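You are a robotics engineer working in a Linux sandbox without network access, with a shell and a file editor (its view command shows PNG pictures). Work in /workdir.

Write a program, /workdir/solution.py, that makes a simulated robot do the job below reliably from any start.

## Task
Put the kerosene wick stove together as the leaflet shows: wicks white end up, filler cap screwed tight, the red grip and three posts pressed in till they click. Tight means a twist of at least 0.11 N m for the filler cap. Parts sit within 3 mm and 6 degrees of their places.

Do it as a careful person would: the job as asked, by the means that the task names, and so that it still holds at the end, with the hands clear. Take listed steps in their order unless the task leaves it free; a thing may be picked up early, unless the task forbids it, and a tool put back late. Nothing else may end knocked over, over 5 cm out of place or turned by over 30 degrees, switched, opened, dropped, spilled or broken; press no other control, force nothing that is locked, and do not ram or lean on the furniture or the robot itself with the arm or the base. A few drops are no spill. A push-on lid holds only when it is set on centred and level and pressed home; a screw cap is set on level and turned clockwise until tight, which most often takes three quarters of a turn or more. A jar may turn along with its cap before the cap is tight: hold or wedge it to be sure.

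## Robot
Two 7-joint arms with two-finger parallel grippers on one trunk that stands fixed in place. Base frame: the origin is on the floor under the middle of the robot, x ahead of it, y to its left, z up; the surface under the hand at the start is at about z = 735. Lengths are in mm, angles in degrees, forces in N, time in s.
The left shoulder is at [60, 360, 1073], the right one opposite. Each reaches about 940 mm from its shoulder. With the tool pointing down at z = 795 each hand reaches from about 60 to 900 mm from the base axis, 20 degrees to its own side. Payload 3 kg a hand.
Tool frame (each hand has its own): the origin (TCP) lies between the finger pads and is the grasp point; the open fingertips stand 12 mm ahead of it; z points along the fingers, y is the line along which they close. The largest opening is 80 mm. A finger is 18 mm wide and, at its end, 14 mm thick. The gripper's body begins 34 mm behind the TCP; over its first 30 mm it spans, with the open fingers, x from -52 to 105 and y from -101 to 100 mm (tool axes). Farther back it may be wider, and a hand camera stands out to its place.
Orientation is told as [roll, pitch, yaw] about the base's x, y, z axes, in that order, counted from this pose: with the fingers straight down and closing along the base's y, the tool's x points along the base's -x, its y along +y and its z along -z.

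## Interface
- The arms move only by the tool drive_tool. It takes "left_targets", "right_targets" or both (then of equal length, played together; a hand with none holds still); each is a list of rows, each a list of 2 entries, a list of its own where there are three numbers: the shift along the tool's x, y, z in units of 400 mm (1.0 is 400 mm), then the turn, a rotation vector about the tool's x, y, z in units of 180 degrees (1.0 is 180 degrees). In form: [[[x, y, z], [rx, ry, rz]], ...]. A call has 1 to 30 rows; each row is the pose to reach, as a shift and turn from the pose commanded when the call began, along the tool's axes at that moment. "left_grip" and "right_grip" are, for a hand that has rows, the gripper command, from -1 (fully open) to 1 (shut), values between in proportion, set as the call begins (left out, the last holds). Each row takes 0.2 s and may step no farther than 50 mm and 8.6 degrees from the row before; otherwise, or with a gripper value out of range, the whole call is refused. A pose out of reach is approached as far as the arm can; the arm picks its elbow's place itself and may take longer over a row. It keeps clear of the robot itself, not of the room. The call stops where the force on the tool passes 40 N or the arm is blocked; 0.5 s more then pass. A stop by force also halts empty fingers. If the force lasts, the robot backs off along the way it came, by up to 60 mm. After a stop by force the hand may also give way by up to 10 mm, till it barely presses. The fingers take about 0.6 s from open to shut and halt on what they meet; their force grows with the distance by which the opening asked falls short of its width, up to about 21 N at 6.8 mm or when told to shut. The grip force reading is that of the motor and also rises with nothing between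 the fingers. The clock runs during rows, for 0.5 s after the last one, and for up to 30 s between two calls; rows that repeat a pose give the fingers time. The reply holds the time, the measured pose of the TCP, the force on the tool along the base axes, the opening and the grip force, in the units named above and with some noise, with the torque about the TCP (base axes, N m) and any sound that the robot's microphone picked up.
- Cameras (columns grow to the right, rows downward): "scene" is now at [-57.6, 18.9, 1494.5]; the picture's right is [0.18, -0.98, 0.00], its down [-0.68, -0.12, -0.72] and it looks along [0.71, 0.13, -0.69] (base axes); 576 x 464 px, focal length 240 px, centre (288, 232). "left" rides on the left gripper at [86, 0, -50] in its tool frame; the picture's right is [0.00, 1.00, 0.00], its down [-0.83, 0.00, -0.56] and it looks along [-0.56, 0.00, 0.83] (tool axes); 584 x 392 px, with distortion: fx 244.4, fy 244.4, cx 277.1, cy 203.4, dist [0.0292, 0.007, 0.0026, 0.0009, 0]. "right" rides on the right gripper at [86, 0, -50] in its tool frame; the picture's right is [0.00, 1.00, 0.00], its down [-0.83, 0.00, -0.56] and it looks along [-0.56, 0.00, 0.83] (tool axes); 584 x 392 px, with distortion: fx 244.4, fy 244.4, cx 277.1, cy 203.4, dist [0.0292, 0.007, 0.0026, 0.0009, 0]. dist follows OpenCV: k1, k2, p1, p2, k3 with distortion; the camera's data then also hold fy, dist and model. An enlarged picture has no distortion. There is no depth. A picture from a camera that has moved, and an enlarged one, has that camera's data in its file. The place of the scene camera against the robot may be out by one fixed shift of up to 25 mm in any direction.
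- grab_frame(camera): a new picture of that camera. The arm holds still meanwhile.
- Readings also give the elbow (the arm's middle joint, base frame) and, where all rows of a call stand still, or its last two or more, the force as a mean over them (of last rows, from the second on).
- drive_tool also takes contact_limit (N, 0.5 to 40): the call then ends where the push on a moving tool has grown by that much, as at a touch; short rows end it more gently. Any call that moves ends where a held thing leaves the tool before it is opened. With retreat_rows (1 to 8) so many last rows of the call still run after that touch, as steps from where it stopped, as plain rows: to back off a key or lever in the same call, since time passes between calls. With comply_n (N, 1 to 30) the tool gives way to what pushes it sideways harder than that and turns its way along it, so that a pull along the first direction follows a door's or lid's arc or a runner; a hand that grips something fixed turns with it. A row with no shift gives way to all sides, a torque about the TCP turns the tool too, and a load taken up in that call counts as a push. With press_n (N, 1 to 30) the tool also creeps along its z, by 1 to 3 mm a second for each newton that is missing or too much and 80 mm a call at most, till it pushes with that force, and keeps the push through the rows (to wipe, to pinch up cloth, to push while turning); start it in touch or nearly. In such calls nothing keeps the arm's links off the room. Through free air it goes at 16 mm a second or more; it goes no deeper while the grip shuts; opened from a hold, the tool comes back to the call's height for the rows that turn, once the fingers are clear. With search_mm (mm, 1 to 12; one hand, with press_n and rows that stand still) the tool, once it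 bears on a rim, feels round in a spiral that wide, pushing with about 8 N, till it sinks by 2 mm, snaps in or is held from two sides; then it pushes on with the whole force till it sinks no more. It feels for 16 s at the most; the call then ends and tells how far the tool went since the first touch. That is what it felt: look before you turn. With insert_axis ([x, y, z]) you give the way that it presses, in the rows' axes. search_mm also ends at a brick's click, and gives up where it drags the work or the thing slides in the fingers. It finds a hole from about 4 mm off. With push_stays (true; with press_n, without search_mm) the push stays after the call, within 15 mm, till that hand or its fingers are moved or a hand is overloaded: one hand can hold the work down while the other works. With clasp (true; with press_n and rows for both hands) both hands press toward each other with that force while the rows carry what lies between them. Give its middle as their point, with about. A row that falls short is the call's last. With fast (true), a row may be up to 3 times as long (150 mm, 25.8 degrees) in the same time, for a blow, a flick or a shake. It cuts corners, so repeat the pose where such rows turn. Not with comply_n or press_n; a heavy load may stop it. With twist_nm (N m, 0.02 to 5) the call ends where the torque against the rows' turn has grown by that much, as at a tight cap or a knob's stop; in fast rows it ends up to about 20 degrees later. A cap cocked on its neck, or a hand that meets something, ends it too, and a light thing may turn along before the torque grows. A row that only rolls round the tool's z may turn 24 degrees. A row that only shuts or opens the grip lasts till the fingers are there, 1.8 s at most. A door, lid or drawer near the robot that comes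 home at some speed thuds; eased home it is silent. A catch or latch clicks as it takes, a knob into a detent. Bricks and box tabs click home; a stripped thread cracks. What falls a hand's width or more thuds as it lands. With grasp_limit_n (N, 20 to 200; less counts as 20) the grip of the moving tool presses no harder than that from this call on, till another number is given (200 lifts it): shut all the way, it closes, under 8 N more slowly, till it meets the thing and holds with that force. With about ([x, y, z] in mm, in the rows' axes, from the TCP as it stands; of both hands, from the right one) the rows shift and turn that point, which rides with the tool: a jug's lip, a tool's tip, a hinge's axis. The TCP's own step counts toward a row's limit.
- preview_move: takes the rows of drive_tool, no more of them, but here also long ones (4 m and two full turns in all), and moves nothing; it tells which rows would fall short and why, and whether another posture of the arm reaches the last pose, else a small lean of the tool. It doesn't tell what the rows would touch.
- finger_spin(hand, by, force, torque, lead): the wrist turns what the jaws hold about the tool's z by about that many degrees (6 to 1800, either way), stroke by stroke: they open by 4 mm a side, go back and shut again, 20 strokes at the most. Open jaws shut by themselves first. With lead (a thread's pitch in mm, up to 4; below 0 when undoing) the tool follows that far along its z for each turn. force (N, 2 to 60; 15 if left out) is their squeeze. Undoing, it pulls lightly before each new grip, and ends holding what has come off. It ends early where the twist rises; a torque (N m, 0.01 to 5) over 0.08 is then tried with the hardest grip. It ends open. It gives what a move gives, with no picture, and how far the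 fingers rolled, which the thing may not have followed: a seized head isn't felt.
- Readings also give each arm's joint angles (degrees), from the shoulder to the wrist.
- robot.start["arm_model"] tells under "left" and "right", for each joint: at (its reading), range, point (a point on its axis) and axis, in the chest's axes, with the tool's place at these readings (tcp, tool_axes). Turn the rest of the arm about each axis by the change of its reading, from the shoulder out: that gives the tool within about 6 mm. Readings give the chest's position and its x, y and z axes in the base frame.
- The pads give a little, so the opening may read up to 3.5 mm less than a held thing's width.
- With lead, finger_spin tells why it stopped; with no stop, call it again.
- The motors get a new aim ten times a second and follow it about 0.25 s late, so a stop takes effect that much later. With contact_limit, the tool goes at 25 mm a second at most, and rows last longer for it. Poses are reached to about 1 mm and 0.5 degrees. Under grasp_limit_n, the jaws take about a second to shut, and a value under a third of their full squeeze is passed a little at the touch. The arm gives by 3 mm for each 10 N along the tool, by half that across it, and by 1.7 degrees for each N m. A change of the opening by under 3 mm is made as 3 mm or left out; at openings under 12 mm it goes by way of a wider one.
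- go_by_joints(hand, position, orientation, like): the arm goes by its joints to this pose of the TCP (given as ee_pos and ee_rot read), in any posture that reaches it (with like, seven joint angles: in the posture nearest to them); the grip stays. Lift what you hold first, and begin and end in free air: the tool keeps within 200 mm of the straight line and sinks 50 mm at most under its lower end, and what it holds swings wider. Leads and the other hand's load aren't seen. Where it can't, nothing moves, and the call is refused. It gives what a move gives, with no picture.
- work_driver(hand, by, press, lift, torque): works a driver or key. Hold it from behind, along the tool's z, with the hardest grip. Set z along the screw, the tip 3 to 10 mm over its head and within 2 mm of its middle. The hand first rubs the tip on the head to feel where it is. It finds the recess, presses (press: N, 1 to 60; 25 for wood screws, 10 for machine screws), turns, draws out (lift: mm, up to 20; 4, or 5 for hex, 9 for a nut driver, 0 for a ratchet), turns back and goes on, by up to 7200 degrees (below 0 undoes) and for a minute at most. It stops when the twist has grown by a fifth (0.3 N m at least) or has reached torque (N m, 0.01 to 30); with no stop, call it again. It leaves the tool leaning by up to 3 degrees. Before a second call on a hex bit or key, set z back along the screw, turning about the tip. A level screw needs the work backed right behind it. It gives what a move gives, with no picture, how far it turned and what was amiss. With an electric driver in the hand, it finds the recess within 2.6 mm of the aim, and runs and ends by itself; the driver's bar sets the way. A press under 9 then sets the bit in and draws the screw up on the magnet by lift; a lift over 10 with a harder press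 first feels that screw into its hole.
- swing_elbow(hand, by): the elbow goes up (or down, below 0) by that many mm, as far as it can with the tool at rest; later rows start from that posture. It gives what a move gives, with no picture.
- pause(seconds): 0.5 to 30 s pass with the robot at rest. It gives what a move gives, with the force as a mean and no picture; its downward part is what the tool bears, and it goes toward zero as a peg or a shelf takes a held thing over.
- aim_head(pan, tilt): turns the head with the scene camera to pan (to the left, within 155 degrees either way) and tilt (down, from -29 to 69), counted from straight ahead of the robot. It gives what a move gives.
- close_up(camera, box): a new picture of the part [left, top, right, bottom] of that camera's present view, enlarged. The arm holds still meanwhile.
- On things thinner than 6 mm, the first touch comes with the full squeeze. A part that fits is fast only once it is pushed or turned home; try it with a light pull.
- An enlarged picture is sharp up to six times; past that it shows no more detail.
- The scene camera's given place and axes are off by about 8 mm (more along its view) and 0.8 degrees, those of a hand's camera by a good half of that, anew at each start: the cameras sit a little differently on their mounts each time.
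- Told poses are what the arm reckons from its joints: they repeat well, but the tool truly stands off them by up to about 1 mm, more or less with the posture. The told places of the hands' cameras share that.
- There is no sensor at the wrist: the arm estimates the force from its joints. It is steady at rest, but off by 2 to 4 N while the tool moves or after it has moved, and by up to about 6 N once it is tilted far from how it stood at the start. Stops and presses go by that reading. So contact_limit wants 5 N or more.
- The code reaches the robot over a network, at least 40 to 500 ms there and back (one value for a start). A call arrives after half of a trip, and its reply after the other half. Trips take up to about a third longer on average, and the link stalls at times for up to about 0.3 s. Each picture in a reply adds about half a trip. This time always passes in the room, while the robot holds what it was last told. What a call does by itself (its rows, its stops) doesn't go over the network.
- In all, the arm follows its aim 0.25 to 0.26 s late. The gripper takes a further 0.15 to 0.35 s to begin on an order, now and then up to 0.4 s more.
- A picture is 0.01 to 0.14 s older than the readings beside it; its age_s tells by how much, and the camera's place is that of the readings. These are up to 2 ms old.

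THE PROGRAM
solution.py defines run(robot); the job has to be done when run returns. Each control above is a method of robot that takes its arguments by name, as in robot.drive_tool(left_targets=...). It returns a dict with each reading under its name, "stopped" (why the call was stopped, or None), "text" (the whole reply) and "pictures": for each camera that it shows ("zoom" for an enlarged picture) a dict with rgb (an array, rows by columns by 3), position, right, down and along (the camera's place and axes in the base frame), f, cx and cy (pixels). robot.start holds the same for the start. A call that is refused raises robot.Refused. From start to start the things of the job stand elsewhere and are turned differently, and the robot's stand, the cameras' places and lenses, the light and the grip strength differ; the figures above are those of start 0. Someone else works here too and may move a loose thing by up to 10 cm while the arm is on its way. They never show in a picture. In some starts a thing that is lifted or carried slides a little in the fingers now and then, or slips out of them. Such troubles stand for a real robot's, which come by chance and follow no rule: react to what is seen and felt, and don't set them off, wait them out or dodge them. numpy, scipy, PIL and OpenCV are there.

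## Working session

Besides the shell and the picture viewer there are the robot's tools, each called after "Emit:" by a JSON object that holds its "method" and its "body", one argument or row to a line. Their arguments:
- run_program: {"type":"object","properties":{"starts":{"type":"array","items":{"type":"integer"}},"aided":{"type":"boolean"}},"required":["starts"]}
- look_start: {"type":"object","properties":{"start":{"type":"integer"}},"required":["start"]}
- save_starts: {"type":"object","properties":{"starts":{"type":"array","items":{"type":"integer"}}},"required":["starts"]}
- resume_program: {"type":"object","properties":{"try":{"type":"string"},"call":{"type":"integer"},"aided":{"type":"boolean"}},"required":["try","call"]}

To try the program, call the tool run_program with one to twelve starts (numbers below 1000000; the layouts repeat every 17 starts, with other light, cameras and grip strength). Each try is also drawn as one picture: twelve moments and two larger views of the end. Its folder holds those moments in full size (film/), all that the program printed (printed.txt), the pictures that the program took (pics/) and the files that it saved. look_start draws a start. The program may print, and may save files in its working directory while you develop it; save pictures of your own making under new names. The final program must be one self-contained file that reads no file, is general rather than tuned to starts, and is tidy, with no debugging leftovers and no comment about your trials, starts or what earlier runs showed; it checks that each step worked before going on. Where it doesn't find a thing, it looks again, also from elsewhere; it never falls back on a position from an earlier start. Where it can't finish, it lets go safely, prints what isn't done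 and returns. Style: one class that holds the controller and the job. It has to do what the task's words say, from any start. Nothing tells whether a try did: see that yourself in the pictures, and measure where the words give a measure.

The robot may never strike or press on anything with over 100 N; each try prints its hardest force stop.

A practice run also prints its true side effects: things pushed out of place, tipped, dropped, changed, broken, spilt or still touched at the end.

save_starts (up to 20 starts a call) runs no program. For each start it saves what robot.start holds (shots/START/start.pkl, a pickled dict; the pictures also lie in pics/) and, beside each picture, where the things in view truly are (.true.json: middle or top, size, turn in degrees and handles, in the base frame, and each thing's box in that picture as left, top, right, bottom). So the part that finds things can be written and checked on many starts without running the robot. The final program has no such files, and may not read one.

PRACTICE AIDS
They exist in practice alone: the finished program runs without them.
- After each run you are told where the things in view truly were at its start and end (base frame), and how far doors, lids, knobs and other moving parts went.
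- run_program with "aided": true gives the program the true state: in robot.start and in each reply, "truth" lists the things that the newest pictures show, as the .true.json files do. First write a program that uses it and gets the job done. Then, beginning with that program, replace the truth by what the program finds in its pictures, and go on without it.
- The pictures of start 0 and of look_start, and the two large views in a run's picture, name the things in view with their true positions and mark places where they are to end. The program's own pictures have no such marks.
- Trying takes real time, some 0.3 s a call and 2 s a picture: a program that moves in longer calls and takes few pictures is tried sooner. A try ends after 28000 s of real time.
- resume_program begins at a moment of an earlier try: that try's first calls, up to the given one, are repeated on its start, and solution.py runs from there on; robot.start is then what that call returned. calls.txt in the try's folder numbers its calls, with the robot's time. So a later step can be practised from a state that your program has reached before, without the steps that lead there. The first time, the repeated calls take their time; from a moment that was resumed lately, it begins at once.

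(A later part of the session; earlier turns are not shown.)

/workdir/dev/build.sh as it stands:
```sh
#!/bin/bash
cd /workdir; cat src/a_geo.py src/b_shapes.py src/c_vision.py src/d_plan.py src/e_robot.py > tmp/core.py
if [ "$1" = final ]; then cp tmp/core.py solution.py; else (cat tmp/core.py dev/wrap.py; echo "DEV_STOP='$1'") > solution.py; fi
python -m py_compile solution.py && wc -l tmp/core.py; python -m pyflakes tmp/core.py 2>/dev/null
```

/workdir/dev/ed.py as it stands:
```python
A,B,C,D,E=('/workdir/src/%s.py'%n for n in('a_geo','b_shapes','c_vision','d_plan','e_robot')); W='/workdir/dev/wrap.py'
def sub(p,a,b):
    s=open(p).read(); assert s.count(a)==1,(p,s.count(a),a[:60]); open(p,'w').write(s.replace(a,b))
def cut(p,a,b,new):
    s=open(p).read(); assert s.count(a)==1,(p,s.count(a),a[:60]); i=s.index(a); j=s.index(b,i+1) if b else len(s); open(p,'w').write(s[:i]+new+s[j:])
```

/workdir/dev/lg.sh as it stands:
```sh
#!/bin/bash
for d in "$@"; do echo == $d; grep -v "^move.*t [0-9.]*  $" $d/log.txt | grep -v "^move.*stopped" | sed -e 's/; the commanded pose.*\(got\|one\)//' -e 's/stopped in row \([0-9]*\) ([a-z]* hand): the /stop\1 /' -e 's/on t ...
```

```bash
cd /workdir && sed -n 420,900p src/e_robot.py; cat dev/wrap.py
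```

```text
        return self.plan_aside(parts, self.stove.pose, (), without, budget) or move

    def plan_next(self, kind):
        """Plans the next move of a part of this kind, or of a thing that is in its way."""
        parts = [self.held] if self.held else [part for part in self.loose if part.kind == kind]
        for group in ([part for part in parts if not is_upright(part)], parts):
            if group and (move := self.plan_move(group)):
                return move
        others = [part for part in self.loose if part.kind != kind and not self.held]
        others.sort(key=lambda other: min(gap_between(other, t) for t in [self.stove, *parts]))
        for count in (1, 2, 3, 5, len(others)) if others else ():
            if wish := self.plan_move(parts, others[:count]):
                ends, opening = np.array([wish.pick, wish.put]), wish.grasp.opening
                hand = carry(ends, np.vstack([fingers(opening), BODY])).reshape(-1, 3)
                for other in sorted(others[:count], key=lambda other: -tool_costs(
                        room_of([other]), wish.hand, ends, opening).sum()):
                    low = hand[hand[:, 2] < BOARD + other.form.height + 30]
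                    ghost = make("hand", np.eye(4), piece([], low))
                    if move := self.plan_aside([other], self.stove.pose, [ghost]):
                        return move
        raise RuntimeError(f"there is no way to get the {kind} to its place")

    def checked(self, planner):
        """Asks the planner till the robot agrees that the arm can follow the move."""
        for _ in range(25):
            move = planner()
            if not move:
                break
            self.use(move.hand)
            ends = [pose for pose in (move.pick, move.put) if pose is not None]
            stops = [stop for pose in ends for stop in (rise(60) @ pose, pose, rise(60) @ pose)]
            if self.in_reach(stops[:-1]):
                return move
            failed = ends[-1] if self.in_reach(stops[:2]) else ends[0]
            self.shunned.append((move.hand, failed, 15))
        raise RuntimeError("no move is within reach")

    # ---- working

    def approach(self, thing, pose, opening, room=None):
        """Looks at a thing from over a pose of the tool, corrects that pose, and goes down to it."""
        room = room or self.room()
        self.glide(room, self.above(room, pose, opening, 45), opening)
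        view = self.picture()
        correction = self.refit(thing, view)
        self.check_loose([view])
        if self.lost:
            raise RuntimeError(f"the {self.lost[0].kind} has moved")
        pose = correction @ pose
        if not np.isfinite(tool_costs(self.room(), self.hand, pose[None], opening, slack=True)[0]):
            raise RuntimeError(f"there is no room for the hand at the {thing.kind}")
        if self.lower(pose) > 2.5:
            self.shunned.append((self.hand, pose, 5))
            raise RuntimeError(f"the hand met something at the {thing.kind}")
        return pose

    def leave(self, opening):
        """Lets go, rises and looks back."""
        self.held = None
        self.set_fingers(opening)
        clear = self.above(self.room(), self.tool(), opening, 45)
        self.travel(paced(partial(line, self.tool(), clear), 20))
        return self.picture()

    def pick(self, move):
        part, opening = move.part, move.grasp.opening
        pose = self.approach(part, move.pick, opening)
        miss = spot(inverse(self.tool()) @ pose) * (1, 0, 1)
        self.set_fingers(0)
        if not self.holds(part.kind):
            self.set_fingers(opening)
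            self.shunned.append((self.hand, pose, 5))
            self.lose(part)
            raise RuntimeError(f"the fingers missed the {part.kind}")
        part.in_hand = motion(miss) @ inverse(move.grasp.pose)
        self.held, self.loose = part, [other for other in self.loose if other is not part]

    def put(self, move):
        part, opening, room, target = self.held, move.grasp.opening, self.room(), move.target
        self.glide(room, self.above(room, target @ inverse(part.in_hand), opening))
        view = self.picture()
        self.refit_held(view)
        if move.to_seat:
            target = self.refit(self.stove, self.past_load(view)) @ target
        pose = target @ inverse(part.in_hand)
        if not np.isfinite(tool_costs(self.room(), self.hand, pose[None], opening, slack=True)[0]):
            raise RuntimeError(f"there is no room to set the {part.kind} down")
        self.heard = ""
        gap = self.lower(rise(-1.5) @ pose) - 1.5
        if gap > 4.5 and move.to_seat:
            self.press(8, search_mm=4)
            gap = spot(self.tool())[2] - spot(pose)[2]
        part.jammed = gap > (4.5 if move.to_seat else 22)
        if part.jammed:
            self.shunned.append((self.hand, pose, 4))
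            raise RuntimeError(f"the {part.kind} doesn't go down")
        part.pose, part.fast = target, "snap" in self.heard
        self.loose.append(part)
        view = self.leave(opening)
        self.check_loose([view])
        if among(part, self.loose):
            self.refit(part, view)

    def seat_under(self, part):
        """The open seat that a part sits in, if any."""
        local = inverse(self.stove.pose) @ part.pose
        for seat in self.seats[part.kind]:
            miss = spot(local @ rise(part.form.height / 3)) - part.form.height / 3 * Z - seat
            turned = abs(wrap(3 * bearing(local[:, 0]))) / 3 if part.form.period else 0
            if length(miss[:2]) < 2.8 and abs(miss[2]) < 4.8 and angle(axis_of(local), Z) + turned < 6:
                return seat
        return None

    def accept(self, part, seat):
        """From now on the part counts as a piece of the stove."""
        self.seats[part.kind] = [other for other in self.seats[part.kind] if other is not seat]
        self.loose = [other for other in self.loose if other is not part]
        if part.kind == "filler cap":
            seat = seat - 4.5 * Z
        self.fitted.append((part.kind, seat))
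        self.stove.form = joined(self.stove.form, part.form, seat)

    def fasten(self, part, seat):
        """Screws the cap tight, or presses the grip or a post in till it clicks."""
        room, poses = self.room(), spun(part.form, self.stove.pose @ motion(seat))
        move = self.checked(lambda: cheapest(room, SHOULDERS, fastening_grasps(part.kind), None,
                                             poses, self.shunned))
        pose = self.approach(self.stove, move.put, move.grasp.opening)
        self.heard = ""
        if part.kind == "filler cap":
            for by in (720, 360, 360, 360, 360):
                self.call("finger_spin", hand=self.hand, by=by, force=20, torque=0.18, lead=1.5)
                part.fast = "rose to the torque" in self.heard
                if part.fast:
                    break
                sunk = spot(pose)[2] - spot(self.tool())[2]
                self.drive(rise([max(sunk - 3.2, 0)]) @ self.tool())
        else:
            self.set_fingers(0)
            for force in (24, 30):
                if "snap" not in self.heard:
                    self.press(force)
            part.fast = "snap" in self.heard
        if part.kind == "red grip":
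            self.drive(rise([6]) @ self.tool())
        view = self.leave(max(move.grasp.opening, int(self.reading("opening"))))
        if not part.fast:
            raise RuntimeError(f"the {part.kind} isn't fast")
        self.accept(part, seat)
        self.refit(self.stove, view)

    def choose_goal(self):
        """A place on the board for the stove that both arms reach, with little in the way."""
        racks, bench = self.fixtures
        places = carry(bench.pose, grid(range(-58, 63, 6), range(-48, 49, 8), [0]))
        far = {hand: length((places - shoulder)[:, :2]) for hand, shoulder in SHOULDERS.items()}
        costs = (0.4 * np.maximum(far["left"] - 690, 0) + 0.25 * np.maximum(far["right"] - 750, 0)
                 + 0.03 * length(places - spot(self.stove.pose)))
        for k, place in enumerate(places):
            costs[k] += 1000 * (self.gap_to_track(racks, place) < 6)
            for part in self.loose:
                gap = self.gap_to_track(part, place)
                costs[k] += (4 + part.form.radius / 4) * (gap < 10) + 2 * ramp(gap, 30, 10)
        return places[np.argmin(costs)]

    def gap_to_track(self, thing, goal):
        """How near the stove comes to a thing when it slides to the goal."""
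        track = np.linspace(spot(self.stove.pose), goal, 12)[2:, None, :2]
        return length(carry(thing.pose, thing.form.hull)[:, :2] - track).min() - 106

    def bring_stove_near(self):
        """Moves one thing out of the stove's way or, if there is none, slides it to its goal."""
        shift = self.goal - spot(self.stove.pose)
        in_way = [part for part in self.loose if self.gap_to_track(part, self.goal) < 10]
        if in_way or self.held:
            ghosts = [make("tank", motion(share * shift) @ self.stove.pose) for share in (0.5, 1)]
            parts = [self.held] if self.held else in_way
            self.carry_out(self.checked(lambda: next(filter(None, (
                self.plan_aside([part], ghosts[-1].pose, ghosts) for part in parts)), None)))
            return
        kind, offset = next((fit for fit in self.fitted if fit[0] == "filler cap"),
                            ("neck", NECK + 49 * Z))
        passing = [make(part.kind, motion(-share * shift) @ part.pose)
                   for part in self.loose for share in np.arange(1, 7) / 6 if part.form.height > 60]
        room, poses = self.room(plus=passing), spun(SHAPES[kind], self.stove.pose @ motion(offset))
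        move = self.checked(lambda: cheapest(room, SHOULDERS, grasps_for(kind), None, poses,
                                             self.shunned))
        self.approach(self.stove, move.put, move.grasp.opening)
        self.set_fingers(0)
        start = self.tool()
        if self.holds(kind):
            self.drive(paced(partial(line, start, motion(shift) @ start), 12), contact_limit=20)
            self.stove.pose = motion((spot(self.tool()) - spot(start)) * (1, 1, 0)) @ self.stove.pose
        self.refit(self.stove, self.leave(move.grasp.opening))
        if length(self.goal - spot(self.stove.pose)) > 30:
            raise RuntimeError("the stove doesn't slide")

    def carry_out(self, move):
        if not self.held:
            self.pick(move)
        self.put(move)

    def step(self, kind):
        """Does the next thing that is needed to fit the parts of a kind."""
        if self.lost:
            self.find_lost()
            return
        for part in [part for part in self.loose if part.kind == kind]:
            seat = self.seat_under(part)
            if seat is not None:
                if kind in FASTENED and not part.fast:
                    self.fasten(part, seat)
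                else:
                    self.accept(part, seat)
                self.shunned = []
                return
        if length(self.goal - spot(self.stove.pose)) > 30:
            self.bring_stove_near()
        else:
            self.carry_out(self.checked(lambda: self.plan_next(kind)))

    def assemble(self):
        self.survey()
        self.goal = self.choose_goal()
        for kind, seats in SEATS.items():
            trouble = None
            for _ in range(14 + 6 * len(seats)):
                if self.seats[kind]:
                    try:
                        self.step(kind)
                    except (RuntimeError, self.robot.Refused) as setback:
                        trouble = setback
            if self.seats[kind]:
                raise RuntimeError(trouble or f"the {kind} doesn't get to its place")

    def let_go(self):
        """Sets down whatever is still in the hand, and takes both hands away."""
        self.lost = []
        if self.held:
            with suppress(RuntimeError, self.robot.Refused):
                self.put(self.checked(lambda: self.plan_aside([self.held], self.stove.pose)))
        if self.held:
            with suppress(RuntimeError, self.robot.Refused):
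                self.lower(rise(TABLE - spot(self.tool())[2]) @ self.tool())
                self.leave(HOLDS[self.held.kind][0] + 12)
        for self.hand in sorted(SHOULDERS, key=lambda hand: hand != self.hand):
            with suppress(RuntimeError, self.robot.Refused):
                self.park()

    def run(self):
        try:
            self.assemble()
            print("The stove is put together.")
        except (RuntimeError, LookupError, self.robot.Refused) as trouble:
            print(f"Stopped: {trouble}. Not fitted:",
                  ", ".join(f"{len(seats)} x {kind}" for kind, seats in self.seats.items() if seats))
        self.let_go()


def run(robot):
    StoveBuilder(robot).run()


# ---- dev wrapper
import sys as _sys, time as _time, pickle as _pickle, traceback as _tb, os as _os, resource as _res
_sys.path.insert(0,'/workdir/dev')
cv2.setNumThreads(1)
np.set_printoptions(precision=1,suppress=True,linewidth=200)
_log=None; _B=None; _depth=[0]
def _p(*a):
    print('%5.0f %4.0f'%(_B.reply.get('time_s',0) if _B else 0,_time.process_time()),' '*_depth[0],*a,file=_log,flush=True)
def _ps(p):
    if p is None: return '-'
    return '[%.1f %.1f %.1f|t%.0f@%.0f]'%(*spot(p),angle(axis_of(p),Z),bearing(axis_of(p)))
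def _ts(p,h):
    if p is None: return '-'
    return '[%.0f %.0f %.0f|t%.0f@%.0f r%.0f s%.0f]'%(*spot(p),angle(axis_of(p),-Z),bearing(axis_of(p)),roll(h,p),length(wrist(h,p)))
def _snap(b):
    f=lambda t:(t.kind,None if t.pose is None else t.pose.copy(),getattr(t,'in_hand',None))
    return dict(hand=b.hand,stove=b.stove and f(b.stove),fixtures=[f(t) for t in b.fixtures],loose=[f(t) for t in b.loose],lost=[f(t) for t in b.lost],held=b.held and f(b.held),fitted=list(b.fitted),mounts=dict(b.mounts),goal=b.goal)
def _trace(name,before=None,after=None):
    f=getattr(StoveBuilder,name)
    def g(self,*a,**k):
        c=before and before(self,*a,**k)
        if isinstance(c,str): _p(name,c)
        _depth[0]+=1
        try: r=f(self,*a,**k)
        except Exception as e:
            if not hasattr(e,'_s'): e._s=1; _p('!!',name,repr(e))
            raise
        finally: _depth[0]-=1
        if after:
            m=after(self,r,c,*a,**k)
            if m: _p(name,m)
        return r
    setattr(StoveBuilder,name,g)
_n=[0]; _st=[]
def _call_after(s,r,c,control,**k):
    _n[0]+=1; t=s.reply['text']; known=('time_s','left_','right_','chest','head pan','left joints','right joints')
    if control=='close_up':
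        _pickle.dump(dict(n=_n[0],pic=s.reply['pictures']['zoom'],reply={k:v for k,v in s.reply.items() if k not in('pictures','text')},snap=_snap(s),where=[f.name for f in _tb.extract_stack() if f.name not in('g','run','call','picture')][-4:]),_pics); _pics.flush(); return
    x=' | '.join(l for l in t.split('\n') if not l.startswith(known) and l.strip() and not l.startswith('stopped: no'))
    x=x.replace("the force on the tool changed by as much as was asked; the commanded pose now lies on the row's line, as far along as the tool got","touch")
    x=' | '.join(l for l in x.split(' | ') if not l.startswith('stops so far'))
    if x or control not in('drive_tool','pause') or 'press_n' in k: return '#%d %s %s %s F%s op%.1f %s'%(_n[0],control,{a:b for a,b in k.items() if a in('press_n','search_mm','by')} or '',s.reading('ee_pos'),s.reading('ft_force'),s.reading('opening'),x[:330])
_trace('call',None,_call_after)
def _delta(a,b,h=0):
    d=spot(b@rise(h))-spot(a@rise(h)); return 'd%s a%.1f'%(d,length(rotation_of(inverse(a)@b)))
_trace('refit',lambda s,t,v:(t.pose,),lambda s,r,c,t,v:'#%d %s %s %s ev%.2f/%.2f'%(_n[0],t.kind,_ps(t.pose),_delta(c[0],t.pose,t.form.height/2),*evidence(t,[v],s.things())))
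_trace('refit_held',lambda s,v:(s.held.in_hand,),lambda s,r,c,v:'#%d %s %s rot%s ev%.2f/%.2f op%.1f'%(_n[0],s.held.kind,_delta(c[0],s.held.in_hand),rotation_of(s.held.in_hand@inverse(c[0])),*evidence(s.held,[v]),s.reading('opening')))
_trace('lose',lambda s,t:'%s %s'%(t.kind,_ps(t.pose)))
_trace('restore',None,lambda s,r,c,t,f,cl:'%s %s mid%s b%.2f %s'%(t.kind,_ps(f.pose),middle(f),f.belief,'HINT' if among(t,s.lost) else ''))
_trace('accept',lambda s,t,seat:'%s %s off%s'%(t.kind,seat,spot(inverse(s.stove.pose)@t.pose)-seat))
_trace('lower',None,lambda s,r,c,g:'gap %.1f err%s F%s'%(r,(spot(s.tool())-spot(g))[:2],s.reading('ft_force')))
_trace('checked',None,lambda s,m,c,p:'#%d %s %s cost%.1f grasp%s t%.0f pick%s put%s %s'%(_n[0],m.hand,m.part.kind if hasattr(m,'part') else '',m.cost,spot(m.grasp.pose),angle(axis_of(m.grasp.pose),-Z),_ts(m.pick,m.hand),_ts(m.put,m.hand),'ASIDE' if not getattr(m,'to_seat',1) else ''))
_trace('calibrate',None,lambda s,r,c,t,*a:'%s views%d %s %s'%(t.kind,len(r),_ps(t.pose),np.r_[spot(s.mounts[s.hand]),10*rotation_of(s.mounts[s.hand])]))
_trace('find_landmark',None,lambda s,r,c,*a:'%s yaw%.1f'%(_ps(r.pose),bearing(r.pose[:,0])))
_trace('survey',None,lambda s,r,c:'%s'%[np.r_[spot(m),10*rotation_of(m)] for m in s.mounts.values()])
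_trace('choose_goal',None,lambda s,r,c:'%s rel%s'%(r,r-spot(s.fixtures[-1].pose)))
_trace('recognise',lambda s,v,near=None,span=None:'#%d views%d near%s lost%s'%(_n[0],len(v),near,[t.kind for t in s.lost][:4]))
for _m in ('step','pick','put','fasten','travel','approach','bring_stove_near'): _trace(_m)
class _Proxy:
    def __init__(s,r): s.r=r
    def __getattr__(s,n): return getattr(s.r,n)
    def preview_move(s,**k):
        _n[0]+=1
        try: a=s.r.preview_move(**k)
        except Exception as e: _p('preview refused',e); raise
        if 'every row is in reach' not in a['text']: _p('preview',len(list(k.values())[0]),a['text'][:260].replace('\n',' | '))
        return a
def _collect():
    from lay import lay
    k=int(_os.getcwd().split('start')[-1])%17
    _B.recognise=lambda *a:None; _B.find_lost=lambda *a:None
    _B.survey()
    for t in sorted(lay(k),key=lambda t:t['centre'][1]):
        if (t['tilt']>3 and 'stove body' not in t['name'] and any(w in t['name'] for w in('wick t','grip','sleeve'))):
            place=np.array([*t['centre'][:2],BOARD+10.])
            _B.use(min(SHOULDERS,key=lambda h:length(place-SHOULDERS[h])-120*(h==_B.hand)))
            _p('study',t['name'],t['centre'],t['tilt'])
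            for heading,slant in [(-90,28),(0,28),(90,28)]: _B.look(place,heading,slant,280,130)
def run(robot):
    global _log,_B,_pics
    _log=open('log.txt','w'); _pics=open('views.pkl','wb'); t0=_time.time()
    _B=StoveBuilder(_Proxy(robot))
    if DEV_STOP:
        try: eval(DEV_STOP)
        except Exception: _p(_tb.format_exc())
    else:
        try: _B.run()
        except Exception: _p(_tb.format_exc()); print(_tb.format_exc()[-600:])
    _pickle.dump(dict(n=-1,snap=_snap(_B)),_pics); _pics.close()
    _p('END',[(k,len(v)) for k,v in _B.seats.items() if v],'real %.0f mem %d'%(_time.time()-t0,_res.getrusage(0).ru_maxrss/1024))
```

```bash
cd /workdir && dev/build.sh "" && cat dev/lg.sh dev/ed.py
```

```text
1544 tmp/core.py
```

Emit:
{"method": "run_program", "body": {
  "starts": [34,18,25,36,40,46]
}}

```text
start 34: the program ran to its end; ended at 1129 s after 477 calls; force stops 0; side effects: none; picture: runs/021_start34/film.png
truly, at the start (base frame, mm): wick tube middle [691.0, -17.0, 770.0], turned -178.0 degrees; wick tube middle [615.0, -67.0, 758.0], turned 42.0 degrees; wick tube middle [726.0, -90.0, 770.0], turned 87.0 degrees; wick tube middle [718.0, -133.0, 770.0], turned 162.0 degrees; wick tube middle [667.0, -326.0, 770.0], turned 119.0 degrees; wick tube middle [754.0, -241.0, 770.0], turned -4.0 degrees; narrow pierced sleeve middle [807.0, 280.0, 789.0], turned -90.0 degrees; wide pierced sleeve middle [899.0, -297.0, 792.0], turned -115.0 degrees; burner drum middle [842.0, -125.0, 801.0], turned -90.0 degrees; flame spreader middle [677.0, 240.0, 760.0], turned -90.0 degrees; pan support middle [692.0, 456.0, 757.0], turned -80.0 degrees; filler cap middle [667.0, 175.0, 756.0], turned 166.0 degrees; wick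 raiser grip middle [662.0, 28.0, 757.0], turned -114.0 degrees; stove post middle [727.0, -175.0, 814.0], turned -90.0 degrees; stove post middle [727.0, -220.0, 814.0], turned -90.0 degrees; stove post middle [727.0, -265.0, 814.0], turned -90.0 degrees
truly, at the end (base frame, mm): wick tube middle [723.0, 91.0, 820.0], turned -170.0 degrees; wick tube middle [703.0, 60.0, 820.0], turned 52.0 degrees; wick tube middle [758.0, 90.0, 820.0], turned 102.0 degrees; wick tube middle [756.0, 27.0, 820.0], turned -154.0 degrees; wick tube middle [776.0, 57.0, 820.0], turned 18.0 degrees; narrow pierced sleeve middle [740.0, 58.0, 839.0], turned -110.0 degrees; wide pierced sleeve middle [740.0, 58.0, 842.0], turned -92.0 degrees; burner drum middle [740.0, 59.0, 851.0], turned -71.0 degrees; flame spreader middle [739.0, 59.0, 886.0], turned -98.0 degrees; pan support middle [740.0, 59.0, 929.0], turned -91.0 degrees; filler cap middle [653.0, 61.0, 807.0], turned 159.0 degrees; wick raiser grip middle [781.0, -18.0, 811.0], turned -94.0 degrees; stove post middle [824.0, 57.0, 864.0], turned -49.0 degrees; stove post middle [696.0, -13.0, 864.0], turned -77.0 degrees; stove post middle [700.0, 133.0, 864.0], turned -83.0 degrees
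The stove is put together.

start 18: the program ran to its end; ended at 1100 s after 469 calls; force stops 0; side effects: none; picture: runs/021_start18/film.png
truly, at the start (base frame, mm): wick tube middle [711.0, -22.0, 770.0], turned 138.0 degrees; wick tube middle [614.0, -98.0, 758.0], turned -117.0 degrees; wick tube middle [689.0, -125.0, 770.0], turned -132.0 degrees; wick tube middle [632.0, 30.0, 770.0], turned -165.0 degrees; wick tube middle [765.0, -187.0, 770.0], turned -59.0 degrees; wick tube middle [699.0, -202.0, 770.0], turned 98.0 degrees; narrow pierced sleeve middle [807.0, 330.0, 789.0], turned -90.0 degrees; wide pierced sleeve middle [862.0, -253.0, 792.0], turned 151.0 degrees; burner drum middle [842.0, -75.0, 801.0], turned -90.0 degrees; flame spreader middle [677.0, 290.0, 760.0], turned -90.0 degrees; pan support middle [812.0, 513.0, 757.0], turned 94.0 degrees; filler cap middle [677.0, 180.0, 756.0], turned -90.0 degrees; wick raiser grip middle [688.0, 67.0, 757.0], turned -117.0 degrees; stove post middle [727.0, -125.0, 814.0], turned -90.0 degrees; stove post middle [727.0, -170.0, 814.0], turned -90.0 degrees; stove post middle [727.0, -215.0, 814.0], turned -90.0 degrees
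truly, at the end (base frame, mm): wick tube middle [757.0, 93.0, 820.0], turned 153.0 degrees; wick tube middle [721.0, 155.0, 820.0], turned -96.0 degrees; wick tube middle [703.0, 123.0, 820.0], turned -114.0 degrees; wick tube middle [757.0, 156.0, 820.0], turned -151.0 degrees; wick tube middle [721.0, 92.0, 820.0], turned 160.0 degrees; narrow pierced sleeve middle [740.0, 124.0, 839.0], turned -103.0 degrees; wide pierced sleeve middle [739.0, 125.0, 842.0], turned 166.0 degrees; burner drum middle [740.0, 123.0, 851.0], turned -75.0 degrees; flame spreader middle [740.0, 124.0, 886.0], turned -97.0 degrees; pan support middle [739.0, 125.0, 929.0], turned 30.0 degrees; filler cap middle [652.0, 123.0, 807.0], turned -98.0 degrees; wick raiser grip middle [784.0, 49.0, 811.0], turned -125.0 degrees; stove post middle [697.0, 196.0, 864.0], turned 30.0 degrees; stove post middle [698.0, 51.0, 864.0], turned -81.0 degrees; stove post middle [823.0, 125.0, 864.0], turned -57.0 degrees
The stove is put together.

start 25: the program ran to its end; ended at 1217 s after 506 calls; force stops 0; side effects: none; picture: runs/021_start25/film.png
truly, at the start (base frame, mm): wick tube middle [730.0, -133.0, 770.0], turned -177.0 degrees; wick tube middle [735.0, -88.0, 770.0], turned -114.0 degrees; wick tube middle [742.0, -29.0, 770.0], turned 166.0 degrees; wick tube middle [665.0, -39.0, 758.0], turned -51.0 degrees; wick tube middle [678.0, -150.0, 770.0], turned -163.0 degrees; wick tube middle [729.0, -274.0, 770.0], turned 176.0 degrees; narrow pierced sleeve middle [857.0, 330.0, 789.0], turned -90.0 degrees; wide pierced sleeve middle [918.0, -286.0, 792.0], turned 156.0 degrees; burner drum middle [929.0, -131.0, 801.0], turned 0.0 degrees; flame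 spreader middle [718.0, 285.0, 760.0], turned -76.0 degrees; pan support middle [854.0, 480.0, 757.0], turned -96.0 degrees; filler cap middle [727.0, 180.0, 756.0], turned -90.0 degrees; wick raiser grip middle [699.0, 130.0, 757.0], turned -163.0 degrees; stove post middle [777.0, -125.0, 814.0], turned -90.0 degrees; stove post middle [777.0, -170.0, 814.0], turned -90.0 degrees; stove post middle [777.0, -215.0, 814.0], turned -90.0 degrees
truly, at the end (base frame, mm): wick tube middle [805.0, 86.0, 820.0], turned -162.0 degrees; wick tube middle [807.0, 148.0, 820.0], turned -95.0 degrees; wick tube middle [771.0, 149.0, 820.0], turned 176.0 degrees; wick tube middle [752.0, 119.0, 820.0], turned -42.0 degrees; wick tube middle [769.0, 87.0, 820.0], turned -144.0 degrees; narrow pierced sleeve middle [789.0, 117.0, 839.0], turned -107.0 degrees; wide pierced sleeve middle [787.0, 116.0, 842.0], turned -162.0 degrees; burner drum middle [789.0, 116.0, 851.0], turned 7.0 degrees; flame spreader middle [788.0, 117.0, 886.0], turned -84.0 degrees; pan support middle [789.0, 117.0, 929.0], turned -92.0 degrees; filler cap middle [701.0, 121.0, 807.0], turned -104.0 degrees; wick raiser grip middle [828.0, 40.0, 811.0], turned 173.0 degrees; stove post middle [872.0, 114.0, 864.0], turned -102.0 degrees; stove post middle [743.0, 46.0, 864.0], turned -84.0 degrees; stove post middle [749.0, 192.0, 864.0], turned -17.0 degrees
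The stove is put together.

start 36: the program ran to its end; ended at 1055 s after 478 calls; force stops 0; side effects: none; picture: runs/021_start36/film.png
truly, at the start (base frame, mm): wick tube middle [632.0, -164.0, 770.0], turned -94.0 degrees; wick tube middle [562.0, -45.0, 758.0], turned 123.0 degrees; wick tube middle [638.0, -39.0, 770.0], turned 155.0 degrees; wick tube middle [565.0, -110.0, 758.0], turned -73.0 degrees; wick tube middle [649.0, -206.0, 770.0], turned -147.0 degrees; wick tube middle [550.0, -7.0, 741.0], turned -87.0 degrees; narrow pierced sleeve middle [728.0, 272.0, 789.0], turned 21.0 degrees; wide pierced sleeve middle [811.0, -258.0, 792.0], turned 2.0 degrees; burner drum middle [792.0, -125.0, 801.0], turned -90.0 degrees; flame spreader middle [638.0, 290.0, 760.0], turned -23.0 degrees; pan support middle [751.0, 453.0, 757.0], turned -107.0 degrees; filler cap middle [628.0, 138.0, 756.0], turned 149.0 degrees; wick raiser grip middle [550.0, 207.0, 747.0], turned -115.0 degrees; stove post middle [677.0, -175.0, 814.0], turned -90.0 degrees; stove post middle [677.0, -220.0, 814.0], turned -90.0 degrees; stove post middle [677.0, -265.0, 814.0], turned -90.0 degrees
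truly, at the end (base frame, mm): wick tube middle [711.0, 47.0, 820.0], turned -73.0 degrees; wick tube middle [675.0, 46.0, 820.0], turned 134.0 degrees; wick tube middle [656.0, 77.0, 820.0], turned 163.0 degrees; wick tube middle [710.0, 109.0, 820.0], turned -50.0 degrees; wick tube middle [674.0, 109.0, 820.0], turned 63.0 degrees; narrow pierced sleeve middle [693.0, 78.0, 839.0], turned 9.0 degrees; wide pierced sleeve middle [692.0, 78.0, 842.0], turned 29.0 degrees; burner drum middle [694.0, 79.0, 851.0], turned -74.0 degrees; flame spreader middle [693.0, 79.0, 886.0], turned -37.0 degrees; pan support middle [694.0, 78.0, 929.0], turned -89.0 degrees; filler cap middle [606.0, 76.0, 807.0], turned 104.0 degrees; wick raiser grip middle [738.0, 3.0, 811.0], turned 110.0 degrees; stove post middle [652.0, 4.0, 864.0], turned -72.0 degrees; stove post middle [777.0, 79.0, 864.0], turned -159.0 degrees; stove post middle [650.0, 150.0, 864.0], turned -115.0 degrees
The stove is put together.

start 40: the program ran to its end; ended at 1246 s after 571 calls; force stops 0; side effects: none; picture: runs/021_start40/film.png
truly, at the start (base frame, mm): wick tube middle [575.0, -104.0, 754.0], turned 159.0 degrees; wick tube middle [642.0, -129.0, 770.0], turned 3.0 degrees; wick tube middle [747.0, -68.0, 770.0], turned -9.0 degrees; wick tube middle [656.0, -74.0, 770.0], turned 102.0 degrees; wick tube middle [668.0, -315.0, 747.0], turned 53.0 degrees; wick tube middle [648.0, -170.0, 770.0], turned -69.0 degrees; narrow pierced sleeve middle [757.0, 330.0, 789.0], turned -90.0 degrees; wide pierced sleeve middle [837.0, -258.0, 792.0], turned -50.0 degrees; burner drum middle [834.0, -94.0, 801.0], turned -92.0 degrees; flame spreader middle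 [660.0, 325.0, 760.0], turned 87.0 degrees; pan support middle [631.0, 504.0, 757.0], turned 94.0 degrees; filler cap middle [628.0, 217.0, 756.0], turned 35.0 degrees; wick raiser grip middle [566.0, 165.0, 747.0], turned 82.0 degrees; stove post middle [677.0, -125.0, 814.0], turned -90.0 degrees; stove post middle [677.0, -170.0, 814.0], turned -90.0 degrees; stove post middle [677.0, -215.0, 814.0], turned -90.0 degrees
truly, at the end (base frame, mm): wick tube middle [653.0, 109.0, 820.0], turned 169.0 degrees; wick tube middle [708.0, 79.0, 820.0], turned 17.0 degrees; wick tube middle [670.0, 142.0, 820.0], turned 33.0 degrees; wick tube middle [672.0, 78.0, 820.0], turned 129.0 degrees; wick tube middle [706.0, 142.0, 820.0], turned -97.0 degrees; narrow pierced sleeve middle [690.0, 111.0, 839.0], turned -105.0 degrees; wide pierced sleeve middle [689.0, 110.0, 842.0], turned -25.0 degrees; burner drum middle [688.0, 111.0, 851.0], turned -71.0 degrees; flame spreader middle [689.0, 112.0, 886.0], turned 68.0 degrees; pan support middle [689.0, 111.0, 929.0], turned 32.0 degrees; filler cap middle [602.0, 108.0, 807.0], turned 61.0 degrees; wick raiser grip middle [735.0, 36.0, 811.0], turned -80.0 degrees; stove post middle [645.0, 182.0, 864.0], turned 160.0 degrees; stove post middle [649.0, 36.0, 864.0], turned -72.0 degrees; stove post middle [773.0, 113.0, 864.0], turned -43.0 degrees
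The stove is put together.

start 46: the program ran to its end; ended at 683 s after 270 calls; force stops 0; side effects: none; picture: runs/021_start46/film.png
truly, at the start (base frame, mm): wick tube middle [664.0, -41.0, 770.0], turned -139.0 degrees; wick tube middle [549.0, -36.0, 741.0], turned -89.0 degrees; wick tube middle [548.0, 26.0, 741.0], turned -91.0 degrees; wick tube middle [682.0, -14.0, 770.0], turned -2.0 degrees; wick tube middle [739.0, -173.0, 770.0], turned 55.0 degrees; wick tube middle [701.0, -196.0, 770.0], turned -15.0 degrees; narrow pierced sleeve middle [732.0, 412.0, 789.0], turned 23.0 degrees; wide pierced sleeve middle [827.0, -271.0, 789.0], turned 70.0 degrees; burner drum middle [792.0, -25.0, 801.0], turned -90.0 degrees; flame spreader middle [612.0, 365.0, 760.0], turned -162.0 degrees; pan support middle [634.0, 561.0, 757.0], turned -89.0 degrees; filler cap middle [611.0, 231.0, 756.0], turned -179.0 degrees; wick raiser grip middle [560.0, 103.0, 747.0], turned 82.0 degrees; stove post middle [677.0, -75.0, 814.0], turned -90.0 degrees; stove post middle [677.0, -120.0, 814.0], turned -90.0 degrees; stove post middle [677.0, -165.0, 814.0], turned -90.0 degrees
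truly, at the end (base frame, mm): wick tube middle [664.0, -41.0, 770.0], turned -139.0 degrees; wick tube middle [718.0, 192.0, 820.0], turned -52.0 degrees; wick tube middle [682.0, 184.0, 820.0], turned -38.0 degrees; wick tube middle [682.0, -14.0, 770.0], turned -2.0 degrees; wick tube middle [739.0, -173.0, 770.0], turned 55.0 degrees; wick tube middle [701.0, -196.0, 770.0], turned -15.0 degrees; narrow pierced sleeve middle [732.0, 412.0, 789.0], turned 23.0 degrees; wide pierced sleeve middle [827.0, -272.0, 789.0], turned 70.0 degrees; burner drum middle [792.0, -25.0, 801.0], turned -90.0 degrees; flame spreader middle [612.0, 365.0, 760.0], turned -162.0 degrees; pan support middle [634.0, 561.0, 757.0], turned -89.0 degrees; filler cap middle [621.0, 141.0, 807.0], turned 172.0 degrees; wick raiser grip middle [764.0, 93.0, 811.0], turned -86.0 degrees; stove post middle [677.0, -75.0, 814.0], turned -90.0 degrees; stove post middle [677.0, -120.0, 814.0], turned -90.0 degrees; stove post middle [677.0, -165.0, 814.0], turned -90.0 degrees
Stopped: the left arm fell short. Not fitted: 4 x wick, 1 x narrow sleeve, 1 x wide sleeve, 1 x drum, 1 x spreader, 3 x post, 1 x pan support
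```

View /workdir/runs/021_start36/film.png

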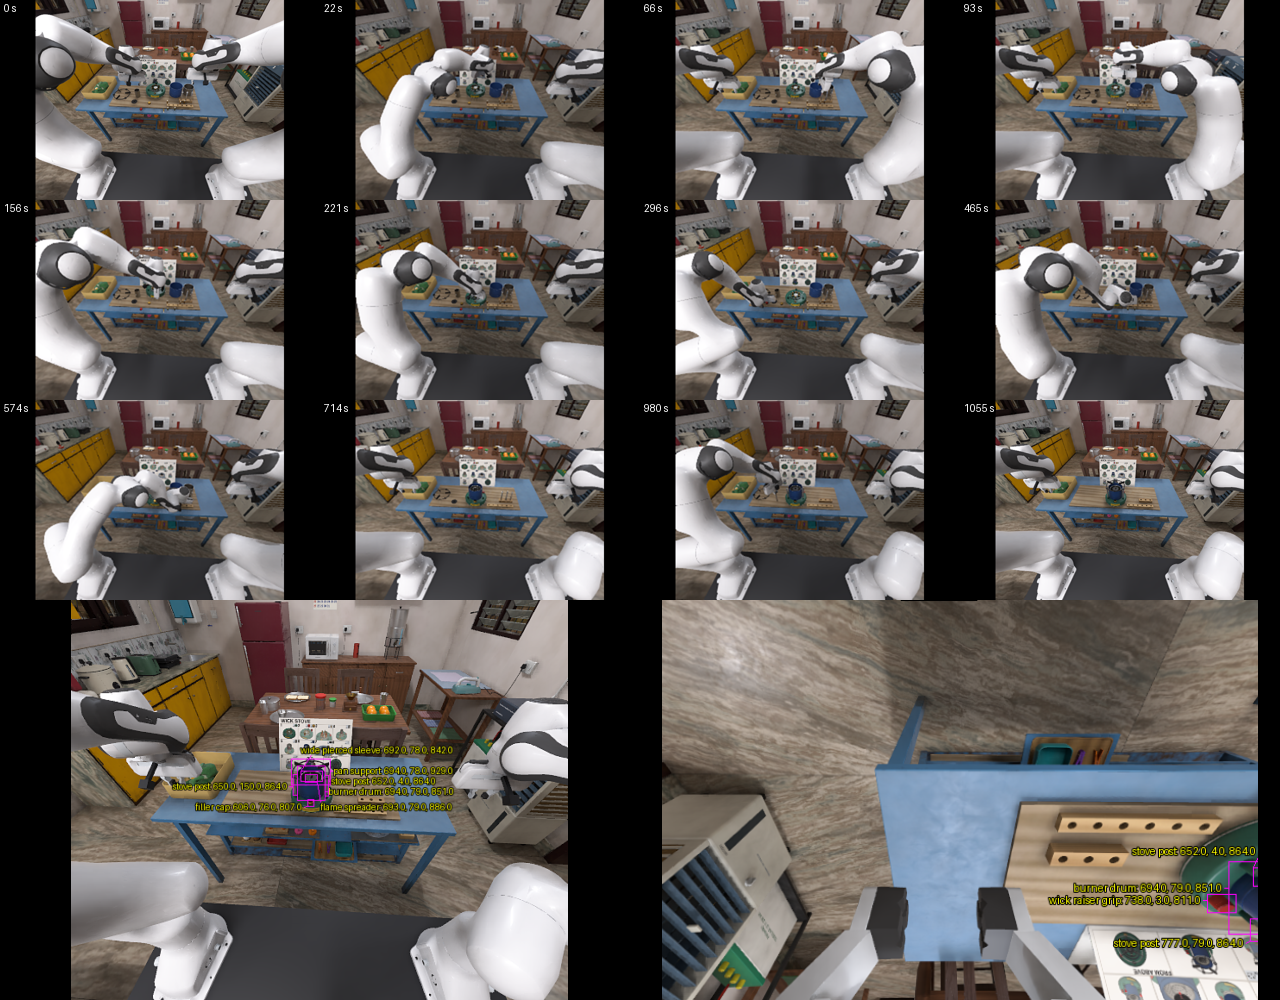

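```bash
cd /workdir && ls runs/021_start46 && grep -v "refit\|restore\| lower \|accept" runs/021_start46/log.txt | cut -c1-330 | tail -70
```

```text
calls.txt
film
film.png
log.txt
pics
printed.txt
solution.py
views.pkl
  592  224     !! travel RuntimeError('the left arm fell short')
  594  225     call #237 drive_tool  [535.4 350.1 952.3] F[ 2.7 -1.8  0.2] op23.8 left hand out of reach, approached as far as the arm can: row 1 (row 1: joint 6, 7 at its end (1 is at the shoulder); short by 5.0 mm and 1.0 degrees)
  594  225     !! travel RuntimeError('the left arm fell short')
  596  227     call #238 drive_tool  [532.6 353.5 953.4] F[ 2.6 -0.6  1.6] op23.8 left hand out of reach, approached as far as the arm can: row 1 (row 1: joint 6, 7 at its end (1 is at the shoulder); short by 5.0 mm and 1.0 degrees)
  596  227     !! travel RuntimeError('the left arm fell short')
  598  228     call #239 drive_tool  [530.4 355.3 952.9] F[ 3.3 -1.6  1.7] op23.8 left hand out of reach, approached as far as the arm can: row 1 (row 1: joint 6, 7 at its end (1 is at the shoulder); short by 5.0 mm and 1.0 degrees)
  598  228     !! travel RuntimeError('the left arm fell short')
  600  229     call #240 drive_tool  [527.8 358.2 954.3] F[ 2.5 -2.9  1.3] op23.8 left hand out of reach, approached as far as the arm can: row 1 (row 1: joint 6, 7 at its end (1 is at the shoulder); short by 4.0 mm and 1.0 degrees)
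  600  229     !! travel RuntimeError('the left arm fell short')
  603  231     call #241 drive_tool  [525.2 360.5 954.3] F[ 1.3 -1.2  1.3] op23.8 left hand out of reach, approached as far as the arm can: row 1 (row 1: joint 6, 7 at its end (1 is at the shoulder); short by 4.0 mm and 1.0 degrees)
  603  231     !! travel RuntimeError('the left arm fell short')
  606  233     call #242 drive_tool  [522.8 362.9 955.2] F[ 1.5 -0.6  4.2] op23.8 left hand out of reach, approached as far as the arm can: row 1 (row 1: joint 6, 7 at its end (1 is at the shoulder); short by 4.0 mm and 1.0 degrees)
  606  233     !! travel RuntimeError('the left arm fell short')
  608  235     call #243 drive_tool  [520.  365.  956.2] F[ 2.1 -1.4 -0.9] op23.8 left hand out of reach, approached as far as the arm can: row 1 (row 1: joint 6, 7 at its end (1 is at the shoulder); short by 4.0 mm and 1.0 degrees)
  608  235     !! travel RuntimeError('the left arm fell short')
  611  237     call #244 drive_tool  [518.1 367.3 956.2] F[ 0.8 -2.1 -0.7] op23.8 left hand out of reach, approached as far as the arm can: row 1 (row 1: joint 6, 7 at its end (1 is at the shoulder); short by 6.0 mm and 1.0 degrees)
  611  237     !! travel RuntimeError('the left arm fell short')
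  614  238     call #245 drive_tool  [516.  370.1 957.3] F[ 2.6 -2.3 -0.5] op23.8 left hand out of reach, approached as far as the arm can: row 1 (row 1: joint 6, 7 at its end (1 is at the shoulder); short by 6.0 mm and 1.0 degrees)
  614  238     !! travel RuntimeError('the left arm fell short')
  616  240     call #246 drive_tool  [513.7 372.  956.9] F[ 1.4 -1.2 -0.3] op23.8 left hand out of reach, approached as far as the arm can: row 1 (row 1: joint 6, 7 at its end (1 is at the shoulder); short by 6.0 mm and 1.0 degrees)
  616  240     !! travel RuntimeError('the left arm fell short')
  618  242     call #247 drive_tool  [511.9 373.7 957.9] F[ 2.3 -2.1 -1.2] op23.8 left hand out of reach, approached as far as the arm can: row 1 (row 1: joint 6, 7 at its end (1 is at the shoulder); short by 6.0 mm and 1.0 degrees)
  618  242     !! travel RuntimeError('the left arm fell short')
  621  244     call #248 drive_tool  [509.9 376.7 958.2] F[ 3.1 -2.   0. ] op23.8 left hand out of reach, approached as far as the arm can: row 1 (row 1: joint 6, 7 at its end (1 is at the shoulder); short by 6.0 mm and 1.0 degrees)
  621  244     !! travel RuntimeError('the left arm fell short')
  624  246     call #249 drive_tool  [508.2 379.5 958.7] F[ 1.6 -1.4 -0.2] op23.8 left hand out of reach, approached as far as the arm can: row 1 (row 1: joint 6, 7 at its end (1 is at the shoulder); short by 6.0 mm and 1.0 degrees)
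  624  246     !! travel RuntimeError('the left arm fell short')
  627  248     call #250 drive_tool  [505.8 380.9 958.7] F[ 2.7 -0.8  2. ] op23.8 left hand out of reach, approached as far as the arm can: row 1 (row 1: joint 6, 7 at its end (1 is at the shoulder); short by 6.0 mm and 1.0 degrees)
  627  248     !! travel RuntimeError('the left arm fell short')
  630  250     call #251 drive_tool  [503.7 382.8 959.8] F[ 1.7 -1.6 -1. ] op23.8 left hand out of reach, approached as far as the arm can: row 1 (row 1: joint 6, 7 at its end (1 is at the shoulder); short by 6.0 mm and 1.0 degrees)
  630  250     !! travel RuntimeError('the left arm fell short')
  632  251     call #252 drive_tool  [502.6 384.5 960. ] F[ 1.  -1.2 -0.2] op23.8 left hand out of reach, approached as far as the arm can: row 1 (row 1: joint 6, 7 at its end (1 is at the shoulder); short by 9.0 mm and 2.0 degrees)
  632  251     !! travel RuntimeError('the left arm fell short')
  635  253     call #253 drive_tool  [500.8 386.  960.8] F[ 2.  -2.2 -0.2] op23.8 left hand out of reach, approached as far as the arm can: row 1 (row 1: joint 6, 7 at its end (1 is at the shoulder); short by 9.0 mm and 2.0 degrees)
  635  253     !! travel RuntimeError('the left arm fell short')
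  638  255     call #254 drive_tool  [498.9 387.7 960.7] F[ 2.8 -0.8  1.6] op23.8 left hand out of reach, approached as far as the arm can: row 1 (row 1: joint 6, 7 at its end (1 is at the shoulder); short by 9.0 mm and 2.0 degrees)
  638  255     !! travel RuntimeError('the left arm fell short')
  641  258     call #255 drive_tool  [497.7 389.7 960.9] F[ 1.6 -0.7  2.9] op23.8 left hand out of reach, approached as far as the arm can: row 1 (row 1: joint 6, 7 at its end (1 is at the shoulder); short by 9.0 mm and 2.0 degrees)
  641  258     !! travel RuntimeError('the left arm fell short')
  644  259     call #256 drive_tool  [495.7 391.3 961.8] F[ 3.4 -3.4  0.9] op23.8 left hand out of reach, approached as far as the arm can: row 1 (row 1: joint 6, 7 at its end (1 is at the shoulder); short by 9.0 mm and 2.0 degrees)
  644  259     !! travel RuntimeError('the left arm fell short')
  646  261     call #257 drive_tool  [494.1 393.2 961.7] F[ 1.3 -1.5  1.6] op23.8 left hand out of reach, approached as far as the arm can: row 1 (row 1: joint 6, 7 at its end (1 is at the shoulder); short by 8.0 mm and 2.0 degrees)
  646  261     !! travel RuntimeError('the left arm fell short')
  649  263     call #258 drive_tool  [492.5 394.1 961.7] F[ 2.7 -1.7  0.5] op23.8 left hand out of reach, approached as far as the arm can: row 1 (row 1: joint 6, 7 at its end (1 is at the shoulder); short by 8.0 mm and 2.0 degrees)
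  649  263     !! travel RuntimeError('the left arm fell short')
  652  265     call #259 drive_tool  [491.5 396.5 962.5] F[ 2.8 -1.1  0.6] op23.8 left hand out of reach, approached as far as the arm can: row 1 (row 1: joint 6, 7 at its end (1 is at the shoulder); short by 8.0 mm and 2.0 degrees)
  652  265     !! travel RuntimeError('the left arm fell short')
  655  267     call #260 drive_tool  [489.5 398.  962.5] F[ 2.  -0.4  1.8] op23.8 left hand out of reach, approached as far as the arm can: row 1 (row 1: joint 6, 7 at its end (1 is at the shoulder); short by 8.0 mm and 2.0 degrees)
  655  267     !! travel RuntimeError('the left arm fell short')
  658  269     call #261 drive_tool  [488.7 399.  962.4] F[ 2.2 -1.1  1.4] op23.8 left hand out of reach, approached as far as the arm can: row 1 (row 1: joint 6, 7 at its end (1 is at the shoulder); short by 8.0 mm and 2.0 degrees)
  658  269     !! travel RuntimeError('the left arm fell short')
  660  271     call #262 drive_tool  [487.5 401.4 963.7] F[ 2.1 -1.6  1.6] op23.8 left hand out of reach, approached as far as the arm can: row 1 (row 1: joint 6, 7 at its end (1 is at the shoulder); short by 8.0 mm and 2.0 degrees)
  660  271     !! travel RuntimeError('the left arm fell short')
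  663  273     call #263 drive_tool  [487.4 402.4 963.5] F[ 2.5 -1.9  1.4] op23.8 left hand out of reach, approached as far as the arm can: row 1 (row 1: joint 6, 7 at its end (1 is at the shoulder); short by 9.0 mm and 2.0 degrees)
  663  273     !! travel RuntimeError('the left arm fell short')
  666  275     call #264 drive_tool  [485.7 403.8 964.8] F[ 0.7 -1.7 -1.6] op23.8 left hand out of reach, approached as far as the arm can: row 1 (row 1: joint 6, 7 at its end (1 is at the shoulder); short by 8.0 mm and 2.0 degrees)
  666  275     !! travel RuntimeError('the left arm fell short')
  669  277     call #265 drive_tool  [484.7 405.5 964.6] F[ 1.1 -1.2  0. ] op23.8 left hand out of reach, approached as far as the arm can: row 1 (row 1: joint 6, 7 at its end (1 is at the shoulder); short by 8.0 mm and 2.0 degrees)
  669  277     !! travel RuntimeError('the left arm fell short')
  672  279     call #266 drive_tool  [483.  406.6 964.2] F[ 1.2 -0.5  0.7] op23.8 left hand out of reach, approached as far as the arm can: row 1 (row 1: joint 6, 7 at its end (1 is at the shoulder); short by 8.0 mm and 2.0 degrees)
  672  279     !! travel RuntimeError('the left arm fell short')
  675  282     call #267 drive_tool  [482.  407.7 964.3] F[ 1.4 -1.5  2. ] op23.8 left hand out of reach, approached as far as the arm can: row 1 (row 1: joint 6, 7 at its end (1 is at the shoulder); short by 8.0 mm and 2.0 degrees)
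  675  282     !! travel RuntimeError('the left arm fell short')
  678  284     call #268 drive_tool  [480.6 409.7 964.5] F[ 1.6 -2.1  2.1] op23.8 left hand out of reach, approached as far as the arm can: row 1 (row 1: joint 6, 7 at its end (1 is at the shoulder); short by 7.0 mm and 1.0 degrees)
  678  284     !! travel RuntimeError('the left arm fell short')
  682  287     call #269 drive_tool  [479.7 411.8 964.3] F[ 0.7 -3.   1.1] op23.8 left hand out of reach, approached as far as the arm can: row 1 (row 1: joint 6, 7 at its end (1 is at the shoulder); short by 7.0 mm and 1.0 degrees)
  682  287     !! travel RuntimeError('the left arm fell short')
  683  287   call #270 drive_tool  [478.6 413.1 964.5] F[ 0.3 -2.8  1.9] op23.8 left hand out of reach, approached as far as the arm can: row 1 (row 1: joint 6, 7 at its end (1 is at the shoulder); short by 7.0 mm and 2.0 degrees)
  683  287   !! travel RuntimeError('the left arm fell short')
  683  287  END [('wick', 4), ('narrow sleeve', 1), ('wide sleeve', 1), ('drum', 1), ('spreader', 1), ('post', 3), ('pan support', 1)] real 1229 mem 1008
```

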